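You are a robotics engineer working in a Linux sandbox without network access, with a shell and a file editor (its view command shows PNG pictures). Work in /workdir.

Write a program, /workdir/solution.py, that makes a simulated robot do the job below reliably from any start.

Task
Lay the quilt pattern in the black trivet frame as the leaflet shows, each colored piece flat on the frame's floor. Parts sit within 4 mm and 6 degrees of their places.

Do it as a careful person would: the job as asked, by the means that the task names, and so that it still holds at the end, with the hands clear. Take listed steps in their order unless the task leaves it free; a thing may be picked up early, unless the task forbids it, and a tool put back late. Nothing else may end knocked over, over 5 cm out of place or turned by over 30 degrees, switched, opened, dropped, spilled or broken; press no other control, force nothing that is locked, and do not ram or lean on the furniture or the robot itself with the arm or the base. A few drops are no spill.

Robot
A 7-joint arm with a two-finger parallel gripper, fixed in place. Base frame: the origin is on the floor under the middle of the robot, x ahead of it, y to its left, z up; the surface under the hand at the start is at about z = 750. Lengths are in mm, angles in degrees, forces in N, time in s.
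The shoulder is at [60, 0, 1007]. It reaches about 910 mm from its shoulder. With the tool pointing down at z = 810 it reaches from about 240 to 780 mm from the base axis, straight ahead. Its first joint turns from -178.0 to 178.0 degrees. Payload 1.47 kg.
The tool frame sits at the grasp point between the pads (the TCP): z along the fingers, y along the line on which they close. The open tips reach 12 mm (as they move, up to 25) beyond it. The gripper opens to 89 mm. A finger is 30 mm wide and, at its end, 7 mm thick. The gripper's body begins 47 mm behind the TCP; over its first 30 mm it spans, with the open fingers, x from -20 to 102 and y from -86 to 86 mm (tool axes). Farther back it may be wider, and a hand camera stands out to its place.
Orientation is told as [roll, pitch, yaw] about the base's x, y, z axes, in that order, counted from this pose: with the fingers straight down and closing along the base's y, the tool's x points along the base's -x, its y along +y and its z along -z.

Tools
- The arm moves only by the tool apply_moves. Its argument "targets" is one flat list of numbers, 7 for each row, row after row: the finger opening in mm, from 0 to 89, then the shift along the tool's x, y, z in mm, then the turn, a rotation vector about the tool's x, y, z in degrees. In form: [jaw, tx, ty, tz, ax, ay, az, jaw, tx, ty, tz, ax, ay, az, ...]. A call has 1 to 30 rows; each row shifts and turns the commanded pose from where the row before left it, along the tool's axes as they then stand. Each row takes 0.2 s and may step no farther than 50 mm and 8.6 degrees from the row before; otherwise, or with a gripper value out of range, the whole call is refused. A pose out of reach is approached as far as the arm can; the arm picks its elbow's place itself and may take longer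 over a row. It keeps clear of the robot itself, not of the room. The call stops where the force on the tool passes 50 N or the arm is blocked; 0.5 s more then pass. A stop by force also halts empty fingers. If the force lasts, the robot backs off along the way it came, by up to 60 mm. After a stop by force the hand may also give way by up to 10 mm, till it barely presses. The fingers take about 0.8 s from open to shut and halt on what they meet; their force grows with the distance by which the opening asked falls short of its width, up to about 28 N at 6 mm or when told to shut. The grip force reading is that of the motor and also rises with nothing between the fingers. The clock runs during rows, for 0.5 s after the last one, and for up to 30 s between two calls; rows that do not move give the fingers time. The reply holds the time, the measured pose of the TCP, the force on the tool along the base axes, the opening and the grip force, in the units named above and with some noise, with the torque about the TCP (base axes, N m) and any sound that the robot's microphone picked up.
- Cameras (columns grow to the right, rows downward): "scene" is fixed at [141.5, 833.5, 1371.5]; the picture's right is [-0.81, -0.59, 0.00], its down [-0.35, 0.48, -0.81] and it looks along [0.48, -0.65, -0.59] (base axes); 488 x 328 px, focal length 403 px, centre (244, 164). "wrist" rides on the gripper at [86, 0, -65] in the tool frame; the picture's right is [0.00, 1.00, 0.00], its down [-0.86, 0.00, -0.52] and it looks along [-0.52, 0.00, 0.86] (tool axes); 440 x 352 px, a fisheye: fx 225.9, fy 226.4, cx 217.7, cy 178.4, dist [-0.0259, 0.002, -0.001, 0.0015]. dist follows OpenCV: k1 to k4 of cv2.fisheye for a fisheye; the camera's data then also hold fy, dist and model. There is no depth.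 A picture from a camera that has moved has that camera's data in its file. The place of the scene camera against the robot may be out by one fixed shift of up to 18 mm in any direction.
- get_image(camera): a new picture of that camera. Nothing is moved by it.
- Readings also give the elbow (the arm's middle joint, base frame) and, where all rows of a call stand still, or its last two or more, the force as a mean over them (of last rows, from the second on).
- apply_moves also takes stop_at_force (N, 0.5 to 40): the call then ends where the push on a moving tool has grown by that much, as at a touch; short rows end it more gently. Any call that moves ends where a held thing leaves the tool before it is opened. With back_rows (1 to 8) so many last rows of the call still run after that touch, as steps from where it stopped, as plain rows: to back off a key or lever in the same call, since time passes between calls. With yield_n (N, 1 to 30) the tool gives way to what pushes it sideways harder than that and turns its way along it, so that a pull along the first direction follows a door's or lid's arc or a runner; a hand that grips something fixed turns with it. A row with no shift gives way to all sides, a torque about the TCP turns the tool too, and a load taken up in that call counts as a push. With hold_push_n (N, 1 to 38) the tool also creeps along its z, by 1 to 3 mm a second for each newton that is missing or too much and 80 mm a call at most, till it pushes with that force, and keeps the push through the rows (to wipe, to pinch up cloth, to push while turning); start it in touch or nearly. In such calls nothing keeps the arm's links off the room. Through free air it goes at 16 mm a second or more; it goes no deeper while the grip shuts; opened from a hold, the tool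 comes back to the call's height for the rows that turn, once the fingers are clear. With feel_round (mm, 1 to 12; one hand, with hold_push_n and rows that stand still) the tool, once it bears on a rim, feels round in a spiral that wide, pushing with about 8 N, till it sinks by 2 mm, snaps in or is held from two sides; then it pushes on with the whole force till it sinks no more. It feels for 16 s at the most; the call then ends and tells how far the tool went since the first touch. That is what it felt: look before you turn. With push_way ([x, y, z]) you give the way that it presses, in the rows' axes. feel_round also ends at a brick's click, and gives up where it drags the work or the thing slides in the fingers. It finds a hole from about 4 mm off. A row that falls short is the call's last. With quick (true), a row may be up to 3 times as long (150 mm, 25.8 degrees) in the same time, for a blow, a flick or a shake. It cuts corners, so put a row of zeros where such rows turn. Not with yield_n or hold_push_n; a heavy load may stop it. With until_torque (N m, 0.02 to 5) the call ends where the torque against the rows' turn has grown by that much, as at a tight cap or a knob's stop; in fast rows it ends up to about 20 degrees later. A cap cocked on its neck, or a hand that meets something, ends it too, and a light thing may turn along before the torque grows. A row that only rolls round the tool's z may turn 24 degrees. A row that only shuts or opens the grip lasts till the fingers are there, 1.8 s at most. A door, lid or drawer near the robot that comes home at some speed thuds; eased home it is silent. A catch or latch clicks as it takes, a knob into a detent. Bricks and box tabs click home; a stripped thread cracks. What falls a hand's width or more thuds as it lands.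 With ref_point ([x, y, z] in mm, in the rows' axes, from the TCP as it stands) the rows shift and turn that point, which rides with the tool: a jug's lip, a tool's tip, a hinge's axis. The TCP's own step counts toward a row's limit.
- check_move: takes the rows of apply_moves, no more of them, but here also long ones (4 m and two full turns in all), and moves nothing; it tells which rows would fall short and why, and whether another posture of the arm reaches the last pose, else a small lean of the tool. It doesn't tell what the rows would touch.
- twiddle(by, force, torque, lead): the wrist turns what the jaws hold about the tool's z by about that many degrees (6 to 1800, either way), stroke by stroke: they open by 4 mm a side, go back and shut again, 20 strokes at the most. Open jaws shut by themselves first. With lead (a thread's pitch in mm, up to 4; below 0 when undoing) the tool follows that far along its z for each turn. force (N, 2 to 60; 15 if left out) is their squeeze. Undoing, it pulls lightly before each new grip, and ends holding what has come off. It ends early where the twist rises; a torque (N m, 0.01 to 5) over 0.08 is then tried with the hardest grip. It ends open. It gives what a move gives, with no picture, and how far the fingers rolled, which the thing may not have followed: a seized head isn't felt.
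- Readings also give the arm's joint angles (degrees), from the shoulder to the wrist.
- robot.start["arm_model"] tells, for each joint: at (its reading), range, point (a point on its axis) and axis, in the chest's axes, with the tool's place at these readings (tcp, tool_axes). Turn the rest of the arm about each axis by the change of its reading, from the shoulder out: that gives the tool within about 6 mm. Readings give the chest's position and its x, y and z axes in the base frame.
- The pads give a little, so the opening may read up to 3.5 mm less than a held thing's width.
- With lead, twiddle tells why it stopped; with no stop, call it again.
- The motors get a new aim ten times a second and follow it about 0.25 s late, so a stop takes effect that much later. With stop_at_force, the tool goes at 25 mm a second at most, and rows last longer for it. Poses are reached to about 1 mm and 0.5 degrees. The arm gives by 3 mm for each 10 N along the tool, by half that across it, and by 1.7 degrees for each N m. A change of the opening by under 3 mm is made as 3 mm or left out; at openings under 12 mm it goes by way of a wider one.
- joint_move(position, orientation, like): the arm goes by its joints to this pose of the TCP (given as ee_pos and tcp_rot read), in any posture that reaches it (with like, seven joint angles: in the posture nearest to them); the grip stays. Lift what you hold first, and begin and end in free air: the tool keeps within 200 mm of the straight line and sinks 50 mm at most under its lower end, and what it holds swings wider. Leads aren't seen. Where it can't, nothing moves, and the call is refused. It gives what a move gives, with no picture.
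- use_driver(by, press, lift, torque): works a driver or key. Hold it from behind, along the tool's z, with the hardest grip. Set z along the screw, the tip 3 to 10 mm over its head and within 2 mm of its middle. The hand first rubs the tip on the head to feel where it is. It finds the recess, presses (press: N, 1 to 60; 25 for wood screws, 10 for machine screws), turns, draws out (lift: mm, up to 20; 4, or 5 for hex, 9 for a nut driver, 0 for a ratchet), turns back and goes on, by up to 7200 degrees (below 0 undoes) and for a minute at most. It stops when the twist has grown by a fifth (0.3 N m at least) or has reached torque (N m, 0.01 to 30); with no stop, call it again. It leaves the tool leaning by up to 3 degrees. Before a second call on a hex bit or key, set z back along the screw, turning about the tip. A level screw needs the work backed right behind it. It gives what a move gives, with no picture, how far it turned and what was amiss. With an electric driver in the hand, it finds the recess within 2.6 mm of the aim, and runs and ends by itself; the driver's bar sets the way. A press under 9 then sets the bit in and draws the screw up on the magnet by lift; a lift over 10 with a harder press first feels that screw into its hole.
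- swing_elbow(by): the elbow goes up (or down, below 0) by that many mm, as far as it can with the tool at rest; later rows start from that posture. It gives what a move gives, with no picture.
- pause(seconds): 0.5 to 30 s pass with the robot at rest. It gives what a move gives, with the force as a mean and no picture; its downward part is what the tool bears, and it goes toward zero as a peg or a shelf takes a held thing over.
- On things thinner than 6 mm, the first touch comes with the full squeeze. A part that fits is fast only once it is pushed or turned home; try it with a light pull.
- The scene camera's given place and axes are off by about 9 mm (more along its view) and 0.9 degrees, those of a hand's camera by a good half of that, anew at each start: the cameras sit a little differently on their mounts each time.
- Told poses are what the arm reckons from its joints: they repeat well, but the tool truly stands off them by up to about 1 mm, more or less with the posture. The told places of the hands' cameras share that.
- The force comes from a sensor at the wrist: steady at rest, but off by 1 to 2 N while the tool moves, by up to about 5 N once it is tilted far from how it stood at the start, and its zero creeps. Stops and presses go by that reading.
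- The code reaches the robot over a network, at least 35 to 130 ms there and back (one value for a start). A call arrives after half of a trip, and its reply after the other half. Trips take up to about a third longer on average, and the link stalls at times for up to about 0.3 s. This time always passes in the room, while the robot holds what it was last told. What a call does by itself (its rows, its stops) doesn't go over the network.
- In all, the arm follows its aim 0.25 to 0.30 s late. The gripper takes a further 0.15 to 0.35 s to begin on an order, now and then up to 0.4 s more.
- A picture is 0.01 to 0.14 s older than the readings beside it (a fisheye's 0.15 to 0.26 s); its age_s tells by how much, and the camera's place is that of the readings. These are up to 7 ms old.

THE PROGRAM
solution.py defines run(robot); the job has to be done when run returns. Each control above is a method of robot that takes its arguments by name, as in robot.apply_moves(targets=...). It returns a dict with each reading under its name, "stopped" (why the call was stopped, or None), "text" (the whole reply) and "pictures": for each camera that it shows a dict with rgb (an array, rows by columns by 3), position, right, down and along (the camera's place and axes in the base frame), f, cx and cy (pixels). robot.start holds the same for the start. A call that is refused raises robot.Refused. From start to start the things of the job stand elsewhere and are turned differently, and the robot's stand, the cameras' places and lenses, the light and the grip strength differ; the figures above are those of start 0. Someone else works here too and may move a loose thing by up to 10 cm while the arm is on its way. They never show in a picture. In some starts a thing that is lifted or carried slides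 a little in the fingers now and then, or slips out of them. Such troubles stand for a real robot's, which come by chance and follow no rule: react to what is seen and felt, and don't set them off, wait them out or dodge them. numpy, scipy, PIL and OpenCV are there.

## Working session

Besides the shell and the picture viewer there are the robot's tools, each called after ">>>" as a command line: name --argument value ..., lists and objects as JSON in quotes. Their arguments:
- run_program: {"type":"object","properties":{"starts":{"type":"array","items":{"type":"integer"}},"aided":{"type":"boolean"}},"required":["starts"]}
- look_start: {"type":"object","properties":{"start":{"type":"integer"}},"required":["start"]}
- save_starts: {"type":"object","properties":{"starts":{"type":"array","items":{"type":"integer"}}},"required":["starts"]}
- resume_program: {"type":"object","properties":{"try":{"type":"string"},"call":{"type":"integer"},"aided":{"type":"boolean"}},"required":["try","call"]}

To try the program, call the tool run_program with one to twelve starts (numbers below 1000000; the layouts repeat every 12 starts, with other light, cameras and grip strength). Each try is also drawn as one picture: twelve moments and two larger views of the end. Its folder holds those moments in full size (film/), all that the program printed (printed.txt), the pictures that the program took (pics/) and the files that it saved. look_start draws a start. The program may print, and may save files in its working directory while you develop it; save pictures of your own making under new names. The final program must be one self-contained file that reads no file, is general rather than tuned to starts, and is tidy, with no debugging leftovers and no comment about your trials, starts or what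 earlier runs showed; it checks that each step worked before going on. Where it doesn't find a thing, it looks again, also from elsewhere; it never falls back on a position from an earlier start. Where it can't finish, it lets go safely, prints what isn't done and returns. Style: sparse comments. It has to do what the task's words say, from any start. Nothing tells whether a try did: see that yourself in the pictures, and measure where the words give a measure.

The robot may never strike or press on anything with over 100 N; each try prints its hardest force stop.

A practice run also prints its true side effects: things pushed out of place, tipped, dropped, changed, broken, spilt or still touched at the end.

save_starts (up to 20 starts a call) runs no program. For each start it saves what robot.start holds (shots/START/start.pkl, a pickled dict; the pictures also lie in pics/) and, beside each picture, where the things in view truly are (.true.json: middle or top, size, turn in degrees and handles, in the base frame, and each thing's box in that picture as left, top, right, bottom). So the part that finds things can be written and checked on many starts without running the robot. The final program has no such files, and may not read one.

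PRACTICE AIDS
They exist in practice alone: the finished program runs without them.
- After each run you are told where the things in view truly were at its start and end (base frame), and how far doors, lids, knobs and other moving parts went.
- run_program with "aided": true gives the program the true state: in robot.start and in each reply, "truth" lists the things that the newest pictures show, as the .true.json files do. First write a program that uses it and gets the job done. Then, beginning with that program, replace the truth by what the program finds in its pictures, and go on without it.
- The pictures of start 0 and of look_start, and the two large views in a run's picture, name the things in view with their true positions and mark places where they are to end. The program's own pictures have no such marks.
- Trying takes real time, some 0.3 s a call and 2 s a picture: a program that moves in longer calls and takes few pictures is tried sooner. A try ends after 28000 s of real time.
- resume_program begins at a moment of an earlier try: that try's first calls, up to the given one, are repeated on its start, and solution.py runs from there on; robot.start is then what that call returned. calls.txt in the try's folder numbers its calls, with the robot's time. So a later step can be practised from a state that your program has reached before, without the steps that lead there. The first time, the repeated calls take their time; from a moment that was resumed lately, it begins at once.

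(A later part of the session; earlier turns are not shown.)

View /workdir/v/a.png

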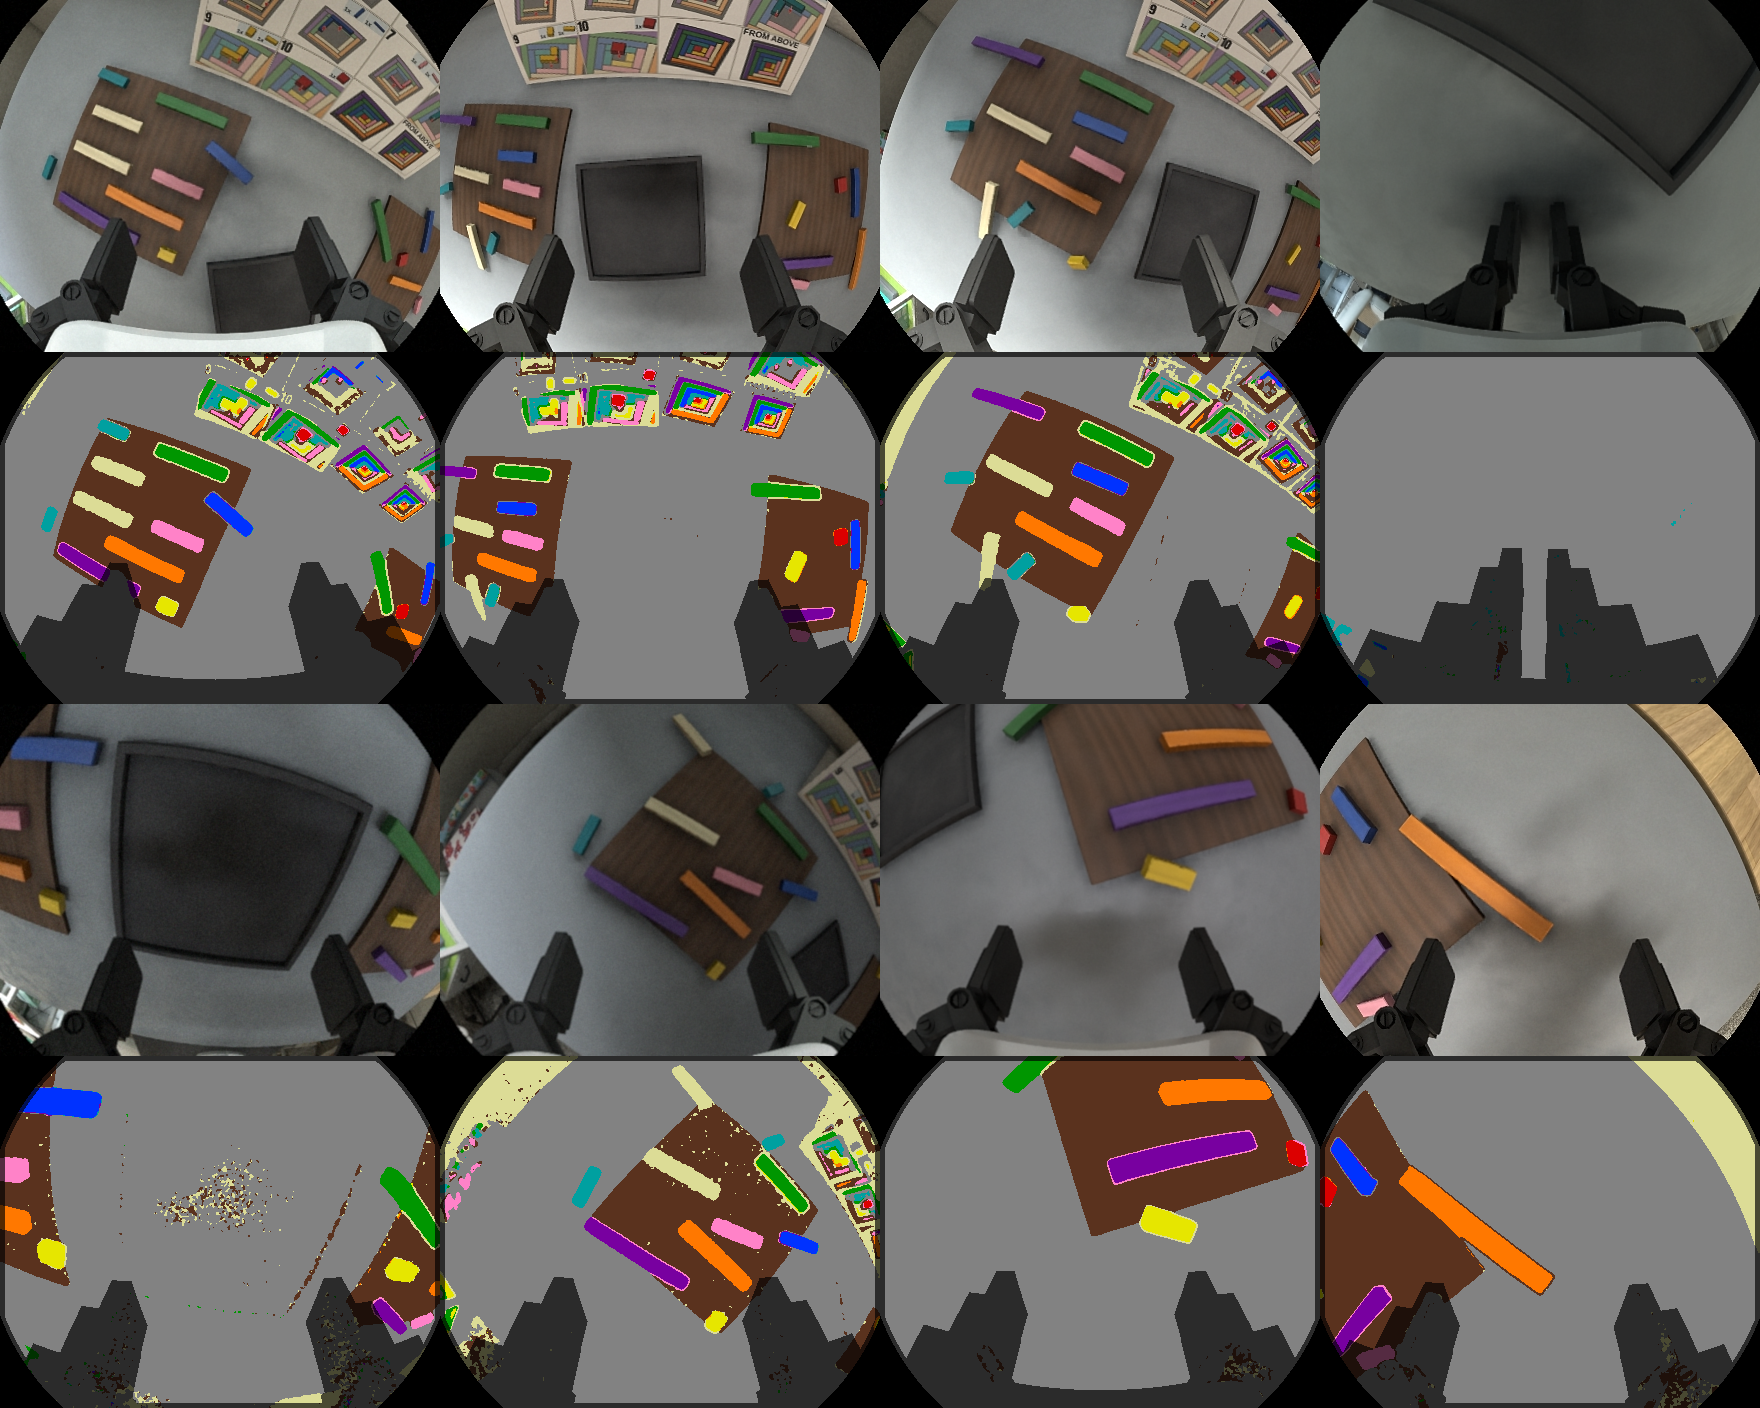

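```bash
cd /workdir && ls -la . src runs && cat src/a_geom.py src/b_eye.py
```

```text
.:
total 88
drwxr-xr-x  8 agent agent 4096 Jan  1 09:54 .
drwxr-xr-x 22 root  root  4096 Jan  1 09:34 ..
-rw-r--r--  1 agent agent  599 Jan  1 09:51 dev.py
-rw-r--r--  1 agent agent  693 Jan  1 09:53 devcal.py
-rw-r--r--  1 agent agent 1108 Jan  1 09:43 kin.py
-rw-r--r--  1 agent agent 1149 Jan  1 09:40 lib0.py
-rw-r--r--  1 agent agent 2644 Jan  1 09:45 lib1.py
-rw-r--r--  1 agent agent  561 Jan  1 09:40 mont.py
drwxr-xr-x  2 agent agent 4096 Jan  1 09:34 pics
drwxr-xr-x 17 agent agent 4096 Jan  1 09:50 runs
drwxr-xr-x 26 agent agent 4096 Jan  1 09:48 shots
-rw-r--r--  1 agent agent 4446 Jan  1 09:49 solution.py
drwxr-xr-x  2 agent agent 4096 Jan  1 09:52 src
drwxr-xr-x  3 agent agent 4096 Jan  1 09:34 start0
-rw-r--r--  1 agent agent  543 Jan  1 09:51 t1.py
-rw-r--r--  1 agent agent 2459 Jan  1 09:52 t2.py
-rw-r--r--  1 agent agent 2840 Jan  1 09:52 t3.py
-rw-r--r--  1 agent agent 2442 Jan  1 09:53 t4.py
-rw-r--r--  1 agent agent  702 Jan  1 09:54 t5.py
drwxr-xr-x  2 agent agent 4096 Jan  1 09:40 v

runs:
total 68
drwxr-xr-x 17 agent agent 4096 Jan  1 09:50 .
drwxr-xr-x  8 agent agent 4096 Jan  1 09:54 ..
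drwxr-xr-x  3 agent agent 4096 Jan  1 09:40 002_start1
drwxr-xr-x  4 agent agent 4096 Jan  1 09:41 003_start0
drwxr-xr-x  4 agent agent 4096 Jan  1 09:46 004_start0
drwxr-xr-x  4 agent agent 4096 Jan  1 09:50 006_start0
drwxr-xr-x  4 agent agent 4096 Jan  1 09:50 006_start1
drwxr-xr-x  4 agent agent 4096 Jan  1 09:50 006_start10
drwxr-xr-x  4 agent agent 4096 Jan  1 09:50 006_start11
drwxr-xr-x  4 agent agent 4096 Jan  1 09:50 006_start2
drwxr-xr-x  4 agent agent 4096 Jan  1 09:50 006_start3
drwxr-xr-x  4 agent agent 4096 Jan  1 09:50 006_start4
drwxr-xr-x  4 agent agent 4096 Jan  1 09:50 006_start5
drwxr-xr-x  4 agent agent 4096 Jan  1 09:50 006_start6
drwxr-xr-x  4 agent agent 4096 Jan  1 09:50 006_start7
drwxr-xr-x  4 agent agent 4096 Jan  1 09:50 006_start8
drwxr-xr-x  4 agent agent 4096 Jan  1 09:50 006_start9

src:
total 28
drwxr-xr-x 2 agent agent  4096 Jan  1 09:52 .
drwxr-xr-x 8 agent agent  4096 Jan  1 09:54 ..
-rw-r--r-- 1 agent agent  3510 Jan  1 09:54 a_geom.py
-rw-r--r-- 1 agent agent 13122 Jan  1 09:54 b_eye.py
"""Lays the log cabin quilt pattern in the trivet frame, in the leaflet's order."""
import cv2
import numpy as np
from scipy.spatial.transform import Rotation

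X, Y, Z = np.eye(3)
DOWN = np.diag([-1.0, 1.0, -1.0])
SHOULDER = np.array([60.0, 0.0, 1007.0])

TABLE = 750.0
THICK = 12.7


def turn(v):
    return cv2.Rodrigues(np.radians(np.asarray(v, float)))[0]


def rz(angle):
    return turn(Z * angle)


def rotvec(R):
    return Rotation.from_matrix(R).as_rotvec(degrees=True)


def norm(v):
    return float(np.linalg.norm(v))


def unit(v):
    return v / np.maximum(np.linalg.norm(v, axis=-1, keepdims=True), 1e-9)


def heading(v):
    return float(np.degrees(np.arctan2(v[1], v[0])))


def wrap(angle, period=360.0):
    return (angle + period / 2) % period - period / 2


def angle_between(a, b):
    return float(np.degrees(np.arccos(np.clip(unit(a) @ unit(b), -1, 1))))


SIGNS = np.array([[x, y, z] for x in (-1, 1) for y in (-1, 1) for z in (-1, 1)], float)


class Box:
    """A cuboid: middle c, axes R (as columns) and half sizes."""

    def __init__(self, c, R, half):
        self.c, self.R, self.half = np.array(c, float), np.array(R, float), np.array(half, float)

    def world(self, points):
        return points @ self.R.T + self.c

    def local(self, points):
        return (points - self.c) @ self.R

    def corners(self):
        return self.world(SIGNS * self.half)

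    def grown(self, by):
        return Box(self.c, self.R, self.half + by)

    def carried(self, p, R):
        return Box(p + R @ self.c, R @ self.R, self.half)

    def seen_from(self, p, R):
        return Box(R.T @ (self.c - p), R.T @ self.R, self.half)

    def stepped(self, d):
        return Box(self.c + self.R @ d[:3], self.R @ turn(d[3:6]), self.half)

    def offset_from(self, other):
        return np.r_[other.local(self.c), rotvec(other.R.T @ self.R)]

    def distance(self, points):
        q = np.abs(self.local(points)) - self.half
        return np.linalg.norm(np.maximum(q, 0), axis=-1) + np.minimum(q.max(-1), 0)

    def blocks(self, origin, points):
        o, d = self.local(origin), (points - origin) @ self.R
        d = np.where(np.abs(d) < 1e-9, 1e-9, d)
        a, b = (-self.half - o) / d, (self.half - o) / d
        near, far = np.minimum(a, b).max(-1), np.maximum(a, b).min(-1)
        return (near < far) & (near < 1) & (far > 0)

    @property
    def rise(self):
        return float(np.abs(self.R[2]) @ self.half)

    @property
    def yaw(self):
        return heading(self.R[:, 0])

    @property
    def tilt(self):
        return float(np.degrees(np.arccos(min(1.0, abs(self.R[2, 2])))))


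def span(x, y, z):
    lo, hi = np.sort([x, y, z], axis=1).T
    return Box((lo + hi) / 2, np.eye(3), (hi - lo) / 2)


def tip_length(jaw):
    return float(np.interp(jaw, [0, 16, 24, 32, 50, 70, 89], [24.6, 25.25, 25.2, 24.8, 23.0, 18.8, 12.4]))


def hand_boxes(jaw):
    """Finger ends, finger roots, knuckles and body in the tool frame."""
    tip, inner = tip_length(jaw), jaw / 2
    boxes = []
    for s in (-1, 1):
        boxes += [span((-15, 15), (s * inner, s * (inner + 7)), (tip - 20, tip)),
                  span((-16, 16), (s * inner, s * (inner + 15)), (tip - 50, tip - 18)),
                  span((-19, 19), (s * (inner - 1), s * (inner + 27)), (tip - 70, tip - 43)),
                  span((-19, 19), (s * 8, s * (52 + 0.39 * jaw)), (-85, tip - 62))]
    return boxes + [span((-22, 22), (-52, 52), (-100, -46)), span((-38, 38), (-50, 50), (-160, -75))]


def tool_axes(reading):
    return Rotation.from_euler("xyz", reading["tcp_rot"], degrees=True).as_matrix() @ DOWN


def picture_axes(picture):
    u, _, vt = np.linalg.svd(np.array([picture[k] for k in ("right", "down", "along")], float).T)
    return u @ vt


class Camera:
    """The fisheye on the hand; `error` corrects its stated mount (mm, degrees)."""

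    def __init__(self, start):
        picture, R = start["pictures"]["wrist"], tool_axes(start)
        self.at = R.T @ (np.array(picture["position"]) - start["ee_pos"])
        self.axes = R.T @ picture_axes(picture)
        self.error = np.zeros(6)
        self.f = np.array([picture["f"], picture["fy"]])
        self.middle = np.array([picture["cx"], picture["cy"]])
        self.dist = np.array(picture["dist"], float)
        self.size = np.array(picture["rgb"].shape[1::-1])
        pixels = np.stack(np.meshgrid(*map(np.arange, self.size)), -1)
        xy = (pixels - self.middle) / self.f
        r = np.maximum(np.linalg.norm(xy, axis=-1), 1e-9)
        angles = np.linspace(0, 1.4, 300)
        theta = np.interp(r, self.bend(angles), angles)
        self.rays = np.dstack([xy * (np.sin(theta) / r)[..., None], np.cos(theta)])
        self.lit = np.linalg.norm(pixels - self.size / 2, axis=-1) < 0.535 * self.size[0]

    def bend(self, theta):
        return theta * np.polyval([*self.dist[::-1], 1], theta ** 2)

    def pixels(self, q):
        r = np.maximum(np.hypot(q[..., 0], q[..., 1]), 1e-9)
        theta = np.minimum(np.arctan2(r, q[..., 2]), 1.4)
        return q[..., :2] * (self.bend(theta) / r)[..., None] * self.f + self.middle


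# Per colour: (hue, saturation) from a lit top to a shaded side, spread, and brightness against the table's.
PALETTE = {
    "purple": ((-62, 0.09), (-57, 0.24), 0.020, (0.0, 1.4)),
    "orange": ((54, 0.20), (56, 0.43), 0.020, (0.15, 2.0)),
    "green": ((155, 0.075), (136, 0.26), 0.022, (0.0, 1.4)),
    "cream": ((73, 0.058), (68, 0.12), 0.012, (0.3, 3.0)),
    "blue": ((-108, 0.11), (-104, 0.33), 0.020, (0.0, 1.4)),
    "pink": ((20, 0.08), (30, 0.19), 0.014, (0.3, 3.0)),
    "teal": ((-146, 0.08), (-149, 0.27), 0.020, (0.0, 1.4)),
    "yellow": ((77, 0.17), (74, 0.39), 0.022, (0.15, 2.4)),
    "red": ((32, 0.22), (35, 0.58), 0.020, (0.0, 1.2)),
    "board": ((46, 0.06), (48, 0.15), 0.014, (0.0, 0.8)),
    "grey": ((-125, 0.012), (55, 0.02), 0.013, (0.0, 3.0)),
}
COLOURS = list(PALETTE)


def colour_labels(shot):
    """Each pixel's colour and brightness, with the grey table as the reference for white."""
    rgb = cv2.GaussianBlur(shot.rgb, (0, 0), 0.8) + 0.5
    coarse = np.s_[::4, ::4]
    seen, spots = cv2.blur(rgb, (5, 5))[coarse].reshape(-1, 3), shot.on_plane(TABLE, coarse).reshape(-1, 3)
    cast = np.log(seen[:, [0, 2]] / seen[:, 1:2])
    ok = shot.sees(spots) & (np.hypot(spots[:, 0] - 550, spots[:, 1] - 90) < 480) & (spots[:, 0] < 800)
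    ok &= (np.abs(cast) < 0.22).all(1) & (seen.max(1) < 245)
    white = np.full(3, 110.0)
    if ok.sum() > 30:
        ok &= seen[:, 1] > 0.6 * np.percentile(seen[ok, 1], 90)
        white = np.exp(np.insert(np.median(cast[ok], 0), 1, 0)) * np.median(seen[ok, 1])
    r, g, b = np.moveaxis(rgb / white.astype(np.float32), -1, 0)
    total = r + g + b
    u, v, light = (r - g) / total / 2 ** 0.5, (r + g - 2 * b) / total / 6 ** 0.5, total / 3
    grain = (0.35 / rgb.mean(2)) ** 2
    costs = []
    for *ends, spread, (dim, bright) in PALETTE.values():
        (u0, v0), (u1, v1) = [(s * float(np.cos(np.radians(h))), s * float(np.sin(np.radians(h)))) for h, s in ends]
        du, dv = u1 - u0, v1 - v0
        t = np.clip(((u - u0) * du + (v - v0) * dv) / (du * du + dv * dv), 0, 1)
        off = (u - u0 - t * du) ** 2 + (v - v0 - t * dv) ** 2
        costs.append(off / (spread ** 2 + grain) + ((light - np.clip(light, dim, bright)) / 0.08) ** 2)
    return np.where(shot.camera.lit, np.argmin(costs, 0), -1).astype(np.int8), light


class Shot:
    """One picture of the hand camera with the pose that it was taken from."""

    def __init__(self, camera, picture, reading):
        self.camera = camera
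        self.rgb = picture["rgb"].astype(np.float32)
        self.p = np.array(reading["ee_pos"], float)
        self.R = picture_axes(picture) @ camera.axes.T
        self.jaw = reading["gripper_width"]
        self.hand = [b.carried(self.p, self.R) for b in hand_boxes(self.jaw)]
        self.grey = self.rgb.mean(2)
        self.labels, self.light = colour_labels(self)

    def mask(self, colour):
        return self.labels == COLOURS.index(colour)

    @property
    def eye(self):
        return self.p + self.R @ (self.camera.at + self.camera.error[:3])

    @property
    def axes(self):
        return self.R @ self.camera.axes @ turn(self.camera.error[3:])

    def project(self, points):
        return self.camera.pixels((points - self.eye) @ self.axes)

    def on_plane(self, z, where=np.s_[:]):
        d = self.camera.rays[where] @ self.axes.T
        return self.eye + d * ((z - self.eye[2]) / np.minimum(d[..., 2:], -1e-3))

    def sees(self, points, others=(), margin=1.5, border=4):
        uv, size, eye = self.project(points), self.camera.size, self.eye
        ok = ((uv > border) & (uv < size - 1 - border)).all(-1)
        ok &= np.linalg.norm(uv - size / 2, axis=-1) < 0.535 * size[0] - border
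        for box in [b.grown(margin) for b in self.hand] + list(others):
            ok[ok] = ~box.blocks(eye, points[ok])
        return ok


def sample(image, uv):
    uv = np.asarray(uv, np.float32)
    if uv.size == 0:
        return np.zeros(uv.shape[:-1] + image.shape[2:], np.float32)
    grid = uv if uv.ndim == 3 else uv[:, None]
    values = cv2.remap(image, grid, None, cv2.INTER_LINEAR, borderMode=cv2.BORDER_REPLICATE)
    return values.reshape(uv.shape[:-1] + image.shape[2:])


def normals(shot, points, along, outward):
    """Pixels of edge points, and the edge's normal in the picture on the `outward` side."""
    uv = shot.project(points)
    t = unit(shot.project(points + 0.3 * along) - uv)
    n = np.stack([t[:, 1], -t[:, 0]], -1)
    side = ((shot.project(points + 0.3 * outward) - uv) * n).sum(-1)
    return uv, n * np.where(side < 0, -1, 1)[:, None]


def profiles(image, uv, n, steps):
    line = uv[:, None] + n[:, None] * steps[:, None]
    t = np.stack([-n[:, 1], n[:, 0]], -1)[:, None]
    return sum(sample(image, line + k * t) for k in (-1.5, -0.5, 0.5, 1.5)) / 4


def peak(strength, steps, weight):
    """Place and height of each row's best local maximum."""
    a, b, c = strength[:, :-2], strength[:, 1:-1], strength[:, 2:]
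    score = np.where((b >= a) & (b > c), b * weight[..., 1:-1], 0)
    rows, k = np.arange(len(b)), score.argmax(1)
    a, b, c = a[rows, k], b[rows, k], c[rows, k]
    shift = np.clip(0.5 * (a - c) / np.minimum(a - 2 * b + c, -1e-6), -1, 1)
    return steps[k + 1] + shift * (steps[1] - steps[0]), np.where(score[rows, k] > 0, b, 0)


def slope(profile):
    """Smoothed change per pixel along profiles sampled at half pixels; three samples shorter at each end."""
    p = profile
    return (p[:, 6:] - p[:, :-6] + 2 * (p[:, 5:-1] - p[:, 1:-5]) + 1.5 * (p[:, 4:-2] - p[:, 2:-4])) / 8.5


class Marks:
    """Edge points of a model (in its own axes) with the pixels where a picture shows them."""

    def __init__(self, shot, points, uv, n, weight):
        self.shot, self.points, self.uv, self.n, self.weight = shot, points, uv, n, weight

    def misses(self, box):
        return ((self.shot.project(box.world(self.points)) - self.uv) * self.n).sum(-1)


def robust_step(misses, weight, prior, sigma, scale):
    """One reweighted Gauss-Newton step; `prior` is how far the state is from its expected value."""
    count = len(sigma)
    r = misses(np.zeros(count))
    J = np.stack([(misses(0.02 * e) - r) / 0.02 for e in np.eye(count)], -1)
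    d, stiff = np.zeros(count), 1 / np.asarray(sigma, float) ** 2
    for _ in range(5):
        w = weight / (1 + ((r + J @ d) / scale) ** 2) ** 2
        H = (J.T * w) @ J + np.diag(stiff)
        d = -np.linalg.solve(H, J.T @ (w * r) + stiff * prior)
    return d, np.sqrt(np.diag(np.linalg.inv(H)))


def box_edges(box, shot):
    """Points on a box's visible edges: place, direction, outward side, on the outline or not, narrowest face (px)."""
    eye, rows = box.local(shot.eye), []
    for k in range(3):
        a, b = (k + 1) % 3, (k + 2) % 3
        A, B, T = np.eye(3)[[a, b, k]]
        t = np.linspace(-1, 1, int(np.clip(box.half[k] / 2, 4, 16)))[:, None] * (box.half[k] - 2.2)
        for sa, sb in ((1, 1), (1, -1), (-1, 1), (-1, -1)):
            shows_a, shows_b = sa * eye[a] > box.half[a], sb * eye[b] > box.half[b]
            if shows_a or shows_b:
                da, db = A * sa * box.half[a], B * sb * box.half[b]
                across = [-2 * db if shows_a else -2 * da, -2 * da if shows_b else -2 * db]
                out = A * sa if shows_a and shows_b else A * sa + B * sb
                rest = np.r_[T, out, across[0], across[1], shows_a != shows_b]
                rows.append(np.c_[da + db + t * T, np.tile(rest, (len(t), 1))])
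    rows = np.vstack(rows) if rows else np.zeros((0, 16))
    points = box.world(rows[:, :3])
    uv, n = normals(shot, points, rows[:, 3:6] @ box.R.T, rows[:, 6:9] @ box.R.T)
    widths = [np.abs(((shot.project(points + rows[:, k:k + 3] @ box.R.T) - uv) * n).sum(1)) for k in (9, 12)]
    return rows[:, :3], uv, n, rows[:, 15] > 0, np.minimum(*widths)


def unobscured(shot, points, uv, n, others):
    """Edge points that are seen with some room on both sides of the edge."""
    step = (shot.axes[:, :2] @ n.T).T * (np.linalg.norm(points - shot.eye, axis=1) * 3 / shot.camera.f[0])[:, None]
    seen = shot.sees(np.vstack([points + step, points - step]), others, margin=1.0)
    return seen[:len(uv)] & seen[len(uv):]


def piece_marks(shot, box, colour, others, reach):
    """Beyond a reach of 3 px the outline is sought in the colour labels, within it in the picture's edges."""
    points, uv, n, outline, width = box_edges(box, shot)
    ok = unobscured(shot, box.world(points), uv, n, others) & (outline if reach > 3 else outline | (width > 3))
    points, uv, n, outline, width = points[ok], uv[ok], n[ok], outline[ok], width[ok]
    steps = np.arange(-reach - 2, reach + 2.1, 0.5)
    near = np.exp(-0.5 * (steps[3:-3] / (0.6 * reach)) ** 2)
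    if not len(points):
        return Marks(shot, points, uv, n, np.zeros(0))
    if reach > 3:
        inside = cv2.blur(shot.mask(colour).astype(np.float32), (3, 3))
        shift, height = peak(-slope(profiles(inside, uv, n, steps)), steps[3:-3], near)
        weight = (height > 0.12) * 1.0
    else:
        change = slope(profiles(shot.rgb, uv, n, steps))
        grey = change.mean(-1, keepdims=True)
        strength = np.linalg.norm(grey + 2.0 * (change - grey), axis=-1)
        shift, height = peak(strength, steps[3:-3], near)
        weight = np.clip((height - 3) / 12, 0, 1) * np.where((width > 0.8) & (width < 3), 0.15, 1)
    return Marks(shot, points, uv + n * shift[:, None], n, weight)


def fit_box(box, colour, shots, others, sigma, reaches=(9, 6, 4, 2.5, 2, 1.5), expected=None):
    """Fits a piece to the pictures; sigma is the play of its place and turn along its own axes."""
    expected = expected or box
    others = [o for o in others if o.distance(box.c) < box.half.max() + 40]
    for reach in reaches:
        marks = [piece_marks(shot, box, colour, others, reach) for shot in shots]
        weight = np.concatenate([m.weight for m in marks])
        if np.count_nonzero(weight) < 6:
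            return box, 0.0
        step, _ = robust_step(lambda d: np.concatenate([m.misses(box.stepped(d)) for m in marks]),
                              weight, box.offset_from(expected), sigma, max(0.8, 0.6 * reach))
        box = box.stepped(step)
    misses = np.concatenate([m.misses(box) for m in marks])
    return box, float(np.mean((weight > 0) * np.exp(-0.5 * (misses / 0.6) ** 2)))


def overlap(box, colour, shots, others):
    """Shares of the box's image that show the colour, and of the colour around it that the box leaves out."""
    hit = area = stray = 0
    for shot in shots:
        uv = shot.project(box.grown(7).world(np.vstack([SIGNS, SIGNS * [0, 1, 1]]) * (box.half + 7)))
        lo, hi = [np.clip(e, 0, shot.camera.size).astype(int) for e in (uv.min(0), uv.max(0) + 1)]
        where = np.s_[lo[1]:hi[1]:2, lo[0]:hi[0]:2]
        rays = shot.camera.rays[where].reshape(-1, 3) @ shot.axes.T
        points, shown = shot.eye + rays * 2000, shot.mask(colour)[where].ravel()
        free = box.grown(7).blocks(shot.eye, points) & shot.camera.lit[where].ravel()
        for other in [b.grown(1.5) for b in shot.hand] + [o.grown(0.7) for o in others if o.distance(box.c) < 120]:
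            free[free] = ~other.blocks(shot.eye, points[free])
        inner, outer = box.grown(-1).blocks(shot.eye, points), box.grown(1.5).blocks(shot.eye, points)
        hit, area = hit + np.sum(free & inner & shown), area + np.sum(free & inner)
        stray += np.sum(free & ~outer & shown)
    return hit / max(area, 8), stray / max(hit, 1)
```

```bash
cd /workdir && cat lib1.py dev.py devcal.py kin.py solution.py
```

```text
import numpy as np, pickle
from scipy.spatial.transform import Rotation as Rot
R0=np.diag([-1.,1.,-1.])
SH=np.array([60.,0,1007])
def rot_of(rpy): return Rot.from_euler('xyz',rpy,degrees=True).as_matrix()@R0
def rz(a): return Rot.from_euler('z',a,degrees=True).as_matrix()
def rv(v): return Rot.from_rotvec(v,degrees=True).as_matrix()
def az(p): return np.degrees(np.arctan2(p[1],p[0]-60))
def split(p,R):
    L=rz(-az(p))@R
    z=L[:,2]; ax=np.cross([0,0,-1],z); s=np.linalg.norm(ax)
    lean=ax/s*np.degrees(np.arctan2(s,-z[2])) if s>1e-9 else np.zeros(3)
    Y=rv(-lean)@L@R0
    return lean,np.degrees(np.arctan2(Y[1,0],Y[0,0]))%360
def join(p,lean,psi): return rz(az(p))@rv(lean)@rz(psi)@R0
class Arm:
    def __init__(s,robot):
        s.r=robot; s.log=[]; s.note(robot.start,'start'); s.sync(); s.jaw=89
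    def note(s,r,tag):
        s.last=r; s.log.append((tag,dict(r))); return r
    def sync(s):
        s.p=np.array(s.last['ee_pos'],float); s.R=rot_of(s.last['tcp_rot'])
    def go(s,p,R=None,jaw=None,step=40,rest=2,tag='go',**kw):
        p=np.array(p,float); R=s.R if R is None else R
        if jaw is not None: s.jaw=jaw
        l0,y0=split(s.p,s.R); l1,y1=split(p,R)
        n=int(max(1,np.ceil(np.linalg.norm(p-s.p)/step),np.ceil((abs(y1-y0+az(p)-az(s.p))+np.linalg.norm(l1-l0))/7)))
        rows=[];pk,Rk=s.p,s.R
        for k in range(1,n+1):
            t=k/n;q=s.p+(p-s.p)*t;Q=join(q,l0+(l1-l0)*t,y0+(y1-y0)*t)
            rows.append([s.jaw,*(Rk.T@(q-pk)),*Rot.from_matrix(Rk.T@Q).as_rotvec(degrees=True)]);pk,Rk=q,Q
        rows+=[[s.jaw,0,0,0,0,0,0]]*rest
        for i in range(0,len(rows),30):
            s.note(s.r.apply_moves(targets=[float(x) for r in rows[i:i+30] for x in r],**kw),tag)
            if s.last['stopped']: break
        s.p=p;s.R=R
        r=s.last
        print(tag,np.round(p,1),'err',np.round(np.array(r['ee_pos'])-p,2),np.round(Rot.from_matrix(rot_of(r['tcp_rot'])@R.T).as_rotvec(degrees=True),2),'F',r['contact_force'],'w',r['gripper_width'],r['grip_force'],'q',r['joint angles'],'t',r['clock'],r['stopped'] or '')
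        if s.last['stopped']: s.sync()
        return s.last
    def pic(s,cam='wrist',tag='pic'):
        r=s.r.get_image(camera=cam); s.log.append((tag,dict(r))); return r['pictures'][cam]
    def home(s,p,psi):
        p=np.array(p,float);R=join(p,np.zeros(3),psi)
        rpy=Rot.from_matrix(R@R0).as_euler('xyz',degrees=True)
        s.note(s.r.joint_move(position=list(map(float,p)),orientation=list(map(float,rpy)),like=[float(az(p)),0,0,110,0,70,float(180-psi)]),'home')
        print(s.last['text']); s.sync()
    def save(s): pickle.dump(s.log,open('log.pkl','wb'))
import pickle,glob,numpy as np,cv2
np.set_printoptions(precision=2,suppress=True,linewidth=200)
def build(*parts):
    return ''.join(open(f).read() for f in sorted(glob.glob('/workdir/src/*.py')) if not parts or f.split('/')[-1][0] in parts)
def load(s,run='006'):
    L=pickle.load(open(f'/workdir/runs/{run}_start{s}/log.pkl','rb'))
    out=[];last=None;truth=None
    for t,r in L:
        if t=='truth': truth=r; continue
        if 'ee_pos' in r: last=r
        elif 'pictures' in r and 'wrist' in r['pictures']: out.append((t,r['pictures']['wrist'],last,r.get('truth')))
    return out,truth
from dev import *
ERR={0:[-4.4,-5.2,9.9,-.45,.09,.44],1:[-2.6,1.8,-3.5,.42,.36,.22],2:[-6.2,1,-1.7,-.43,-.16,.83],3:[-7.4,-1.7,4,-.17,.2,.4],4:[-.85,-.85,-1.5,.19,-.35,-.25],6:[-3.8,1.4,-3,0,.26,-.69],7:[-8.5,-2.9,-1.5,.44,-.26,0],8:[6.4,-2.6,-2.5,.3,.05,-.06],9:[-.55,1.5,8.9,-.36,-.48,-.31],10:[-2.5,-5.4,6.5,-.3,.27,-.23],11:[-.3,-2.3,3.4,.21,.64,.34]}
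COL=['yellow','teal','pink','blue','cream','green','orange','purple']
def colour_of(k):
    if 'square' in k[0]: return 'red'
    return COL[int((k[1][0]-24)/16)-('long' in k[0])]
def all_truth(out,s):
    import json
    T={}
    for t,w,l,tr in out:
        for x in tr or []: T.setdefault((x['name'],tuple(x['size'])),x)
    return T
import numpy as np, pickle
from scipy.spatial.transform import Rotation as Rot
def zero_model(m):
    P=np.array(m['point']);A=np.array(m['axis']);A/=np.linalg.norm(A,axis=1)[:,None];t=np.array(m['tcp']);T=np.array(m['tool_axes']).T
    for i in range(7):
        R=Rot.from_rotvec(-A[i]*m['at'][i],degrees=True).as_matrix()
        P[i+1:]=(P[i+1:]-P[i])@R.T+P[i];A[i+1:]=A[i+1:]@R.T;t=R@(t-P[i])+P[i];T=R@T
    return P,A,t,T
if __name__=='__main__':
    np.set_printoptions(precision=2,suppress=True,linewidth=200)
    for s in [0,1,5,9]:
        d=pickle.load(open(f'shots/{s}/start.pkl','rb'));m=d['arm_model']
        P,A,t,T=zero_model(m);print(s,P.ravel(),A.ravel(),t,T.ravel())
    for s in range(12):
        d=pickle.load(open(f'shots/{s}/start.pkl','rb'));m=d['arm_model'];w=d['pictures']['wrist'];c=d['pictures']['scene']
        R=Rot.from_euler('xyz',d['tcp_rot'],degrees=True).as_matrix()@np.diag([-1,1,-1])
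        print(s,m['point'][0],R.T@(w['position']-np.array(d['ee_pos'])),R.T@w['along'],w['f'],w['fy'],w['cx'],w['cy'],w['dist'],w['rgb'].shape,'|',c['position'],c['f'],c['rgb'].shape)
import numpy as np, pickle
from scipy.spatial.transform import Rotation as Rot
R0=np.diag([-1.,1.,-1.])
SH=np.array([60.,0,1007])
def rot_of(rpy): return Rot.from_euler('xyz',rpy,degrees=True).as_matrix()@R0
def rz(a): return Rot.from_euler('z',a,degrees=True).as_matrix()
def rv(v): return Rot.from_rotvec(v,degrees=True).as_matrix()
def az(p): return np.degrees(np.arctan2(p[1],p[0]-60))
def split(p,R):
    L=rz(-az(p))@R
    z=L[:,2]; ax=np.cross([0,0,-1],z); s=np.linalg.norm(ax)
    lean=ax/s*np.degrees(np.arctan2(s,-z[2])) if s>1e-9 else np.zeros(3)
    Y=rv(-lean)@L@R0
    return lean,np.degrees(np.arctan2(Y[1,0],Y[0,0]))%360
def join(p,lean,psi): return rz(az(p))@rv(lean)@rz(psi)@R0
class Arm:
    def __init__(s,robot):
        s.r=robot; s.log=[]; s.note(robot.start,'start'); s.sync(); s.jaw=89
    def note(s,r,tag):
        s.last=r; s.log.append((tag,dict(r))); return r
    def sync(s):
        s.p=np.array(s.last['ee_pos'],float); s.R=rot_of(s.last['tcp_rot'])
    def go(s,p,R=None,jaw=None,step=40,rest=2,tag='go',**kw):
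        p=np.array(p,float); R=s.R if R is None else R
        if jaw is not None: s.jaw=jaw
        l0,y0=split(s.p,s.R); l1,y1=split(p,R)
        n=int(max(1,np.ceil(np.linalg.norm(p-s.p)/step),np.ceil((abs(y1-y0+az(p)-az(s.p))+np.linalg.norm(l1-l0))/7)))
        rows=[];pk,Rk=s.p,s.R
        for k in range(1,n+1):
            t=k/n;q=s.p+(p-s.p)*t;Q=join(q,l0+(l1-l0)*t,y0+(y1-y0)*t)
            rows.append([s.jaw,*(Rk.T@(q-pk)),*Rot.from_matrix(Rk.T@Q).as_rotvec(degrees=True)]);pk,Rk=q,Q
        rows+=[[s.jaw,0,0,0,0,0,0]]*rest
        for i in range(0,len(rows),30):
            s.note(s.r.apply_moves(targets=[float(x) for r in rows[i:i+30] for x in r],**kw),tag)
            if s.last['stopped']: break
        s.p=p;s.R=R
        r=s.last
        if tag!="go" or r["stopped"]: print(tag,np.round(p,1),'err',np.round(np.array(r['ee_pos'])-p,2),np.round(Rot.from_matrix(rot_of(r['tcp_rot'])@R.T).as_rotvec(degrees=True),2),'F',r['contact_force'],'w',r['gripper_width'],r['grip_force'],'q',r['joint angles'],'t',r['clock'],r['stopped'] or '')
        if s.last['stopped']: s.sync()
        return s.last
    def pic(s,cam='wrist',tag='pic'):
        r=s.r.get_image(camera=cam); s.log.append((tag,dict(r))); return r['pictures'][cam]
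    def home(s,p,psi):
        p=np.array(p,float);R=join(p,np.zeros(3),psi)
        rpy=Rot.from_matrix(R@R0).as_euler('xyz',degrees=True)
        s.note(s.r.joint_move(position=list(map(float,p)),orientation=list(map(float,rpy)),like=[float(az(p)),0,0,110,0,70,float(180-psi)]),'home')
        s.sync()
    def save(s): pickle.dump(s.log,open('log.pkl','wb'))
def run(robot):
    a=Arm(robot)
    T={}
    def upd(r):
        tr=r.get('truth')
        if tr:
            for t in (tr['things'] if isinstance(tr,dict) and 'things' in tr else tr): T[(t['name'],tuple(t['size']))]=t
    upd(robot.start)
    pol=lambda r,d,z: np.array([60+r*np.cos(np.radians(d)),r*np.sin(np.radians(d)),z])
    order=[-30,-12,6,24,42]
    if robot.start['ee_pos'][1]>50: order=order[::-1]
    a.home(pol(430,order[1],1000),180)
    out=np.array([0,-30.,0])
    for d in order:
        p=pol(590,d,960); a.go(p,join(p,out,180)); a.pic(tag='survey'); upd(a.log[-1][1])
    f=np.array([t for k,t in T.items() if 'frame' in k[0]][0]['centre'])
    p=np.array([f[0],f[1],900]); a.go(p,join(p,np.zeros(3),180))
    for psi,z in [(180,835),(90,835),(25,870),(270,835),(335,870)]:
        p=np.array([f[0],f[1],z]); a.go(p,join(p,np.zeros(3),psi)); a.pic(tag='frame')
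    p=np.array([f[0]-40,f[1],850]); a.go(p,join(p,out,180)); a.pic(tag='frame')
    p=np.array([f[0],f[1],800]); a.go(p,join(p,np.zeros(3),180),jaw=16,rest=5)
    a.go([f[0],f[1],765],step=2,rest=0,stop_at_force=3,tag='touch'); a.note(robot.pause(seconds=0.5),'touched')
    a.go(p); p=np.array([f[0]-150,f[1],800]); a.go(p,join(p,np.zeros(3),180))
    a.go([p[0],p[1],765],step=2,rest=0,stop_at_force=3,tag='touch'); a.note(robot.pause(seconds=0.5),'touched'); a.pic(tag='tip')
    p[2]=850; a.go(p,jaw=89)
    for k,t in sorted(T.items(),key=lambda kt:kt[1]['centre'][1]):
        if 'inlay' in k[0] and t['tilt']>8:
            c=np.array(t['centre'])
            for s in(-1,1):
                d=az(c); r=min(np.hypot(c[0]-60,c[1])-50,760)
                p=pol(r,d+s*np.degrees(45/r),825); a.go(p,join(p,out,180)); a.pic(tag='piece %d %d'%(k[1][0],'long' in k[0]))
    a.log.append(('truth',T))
    a.save()
```

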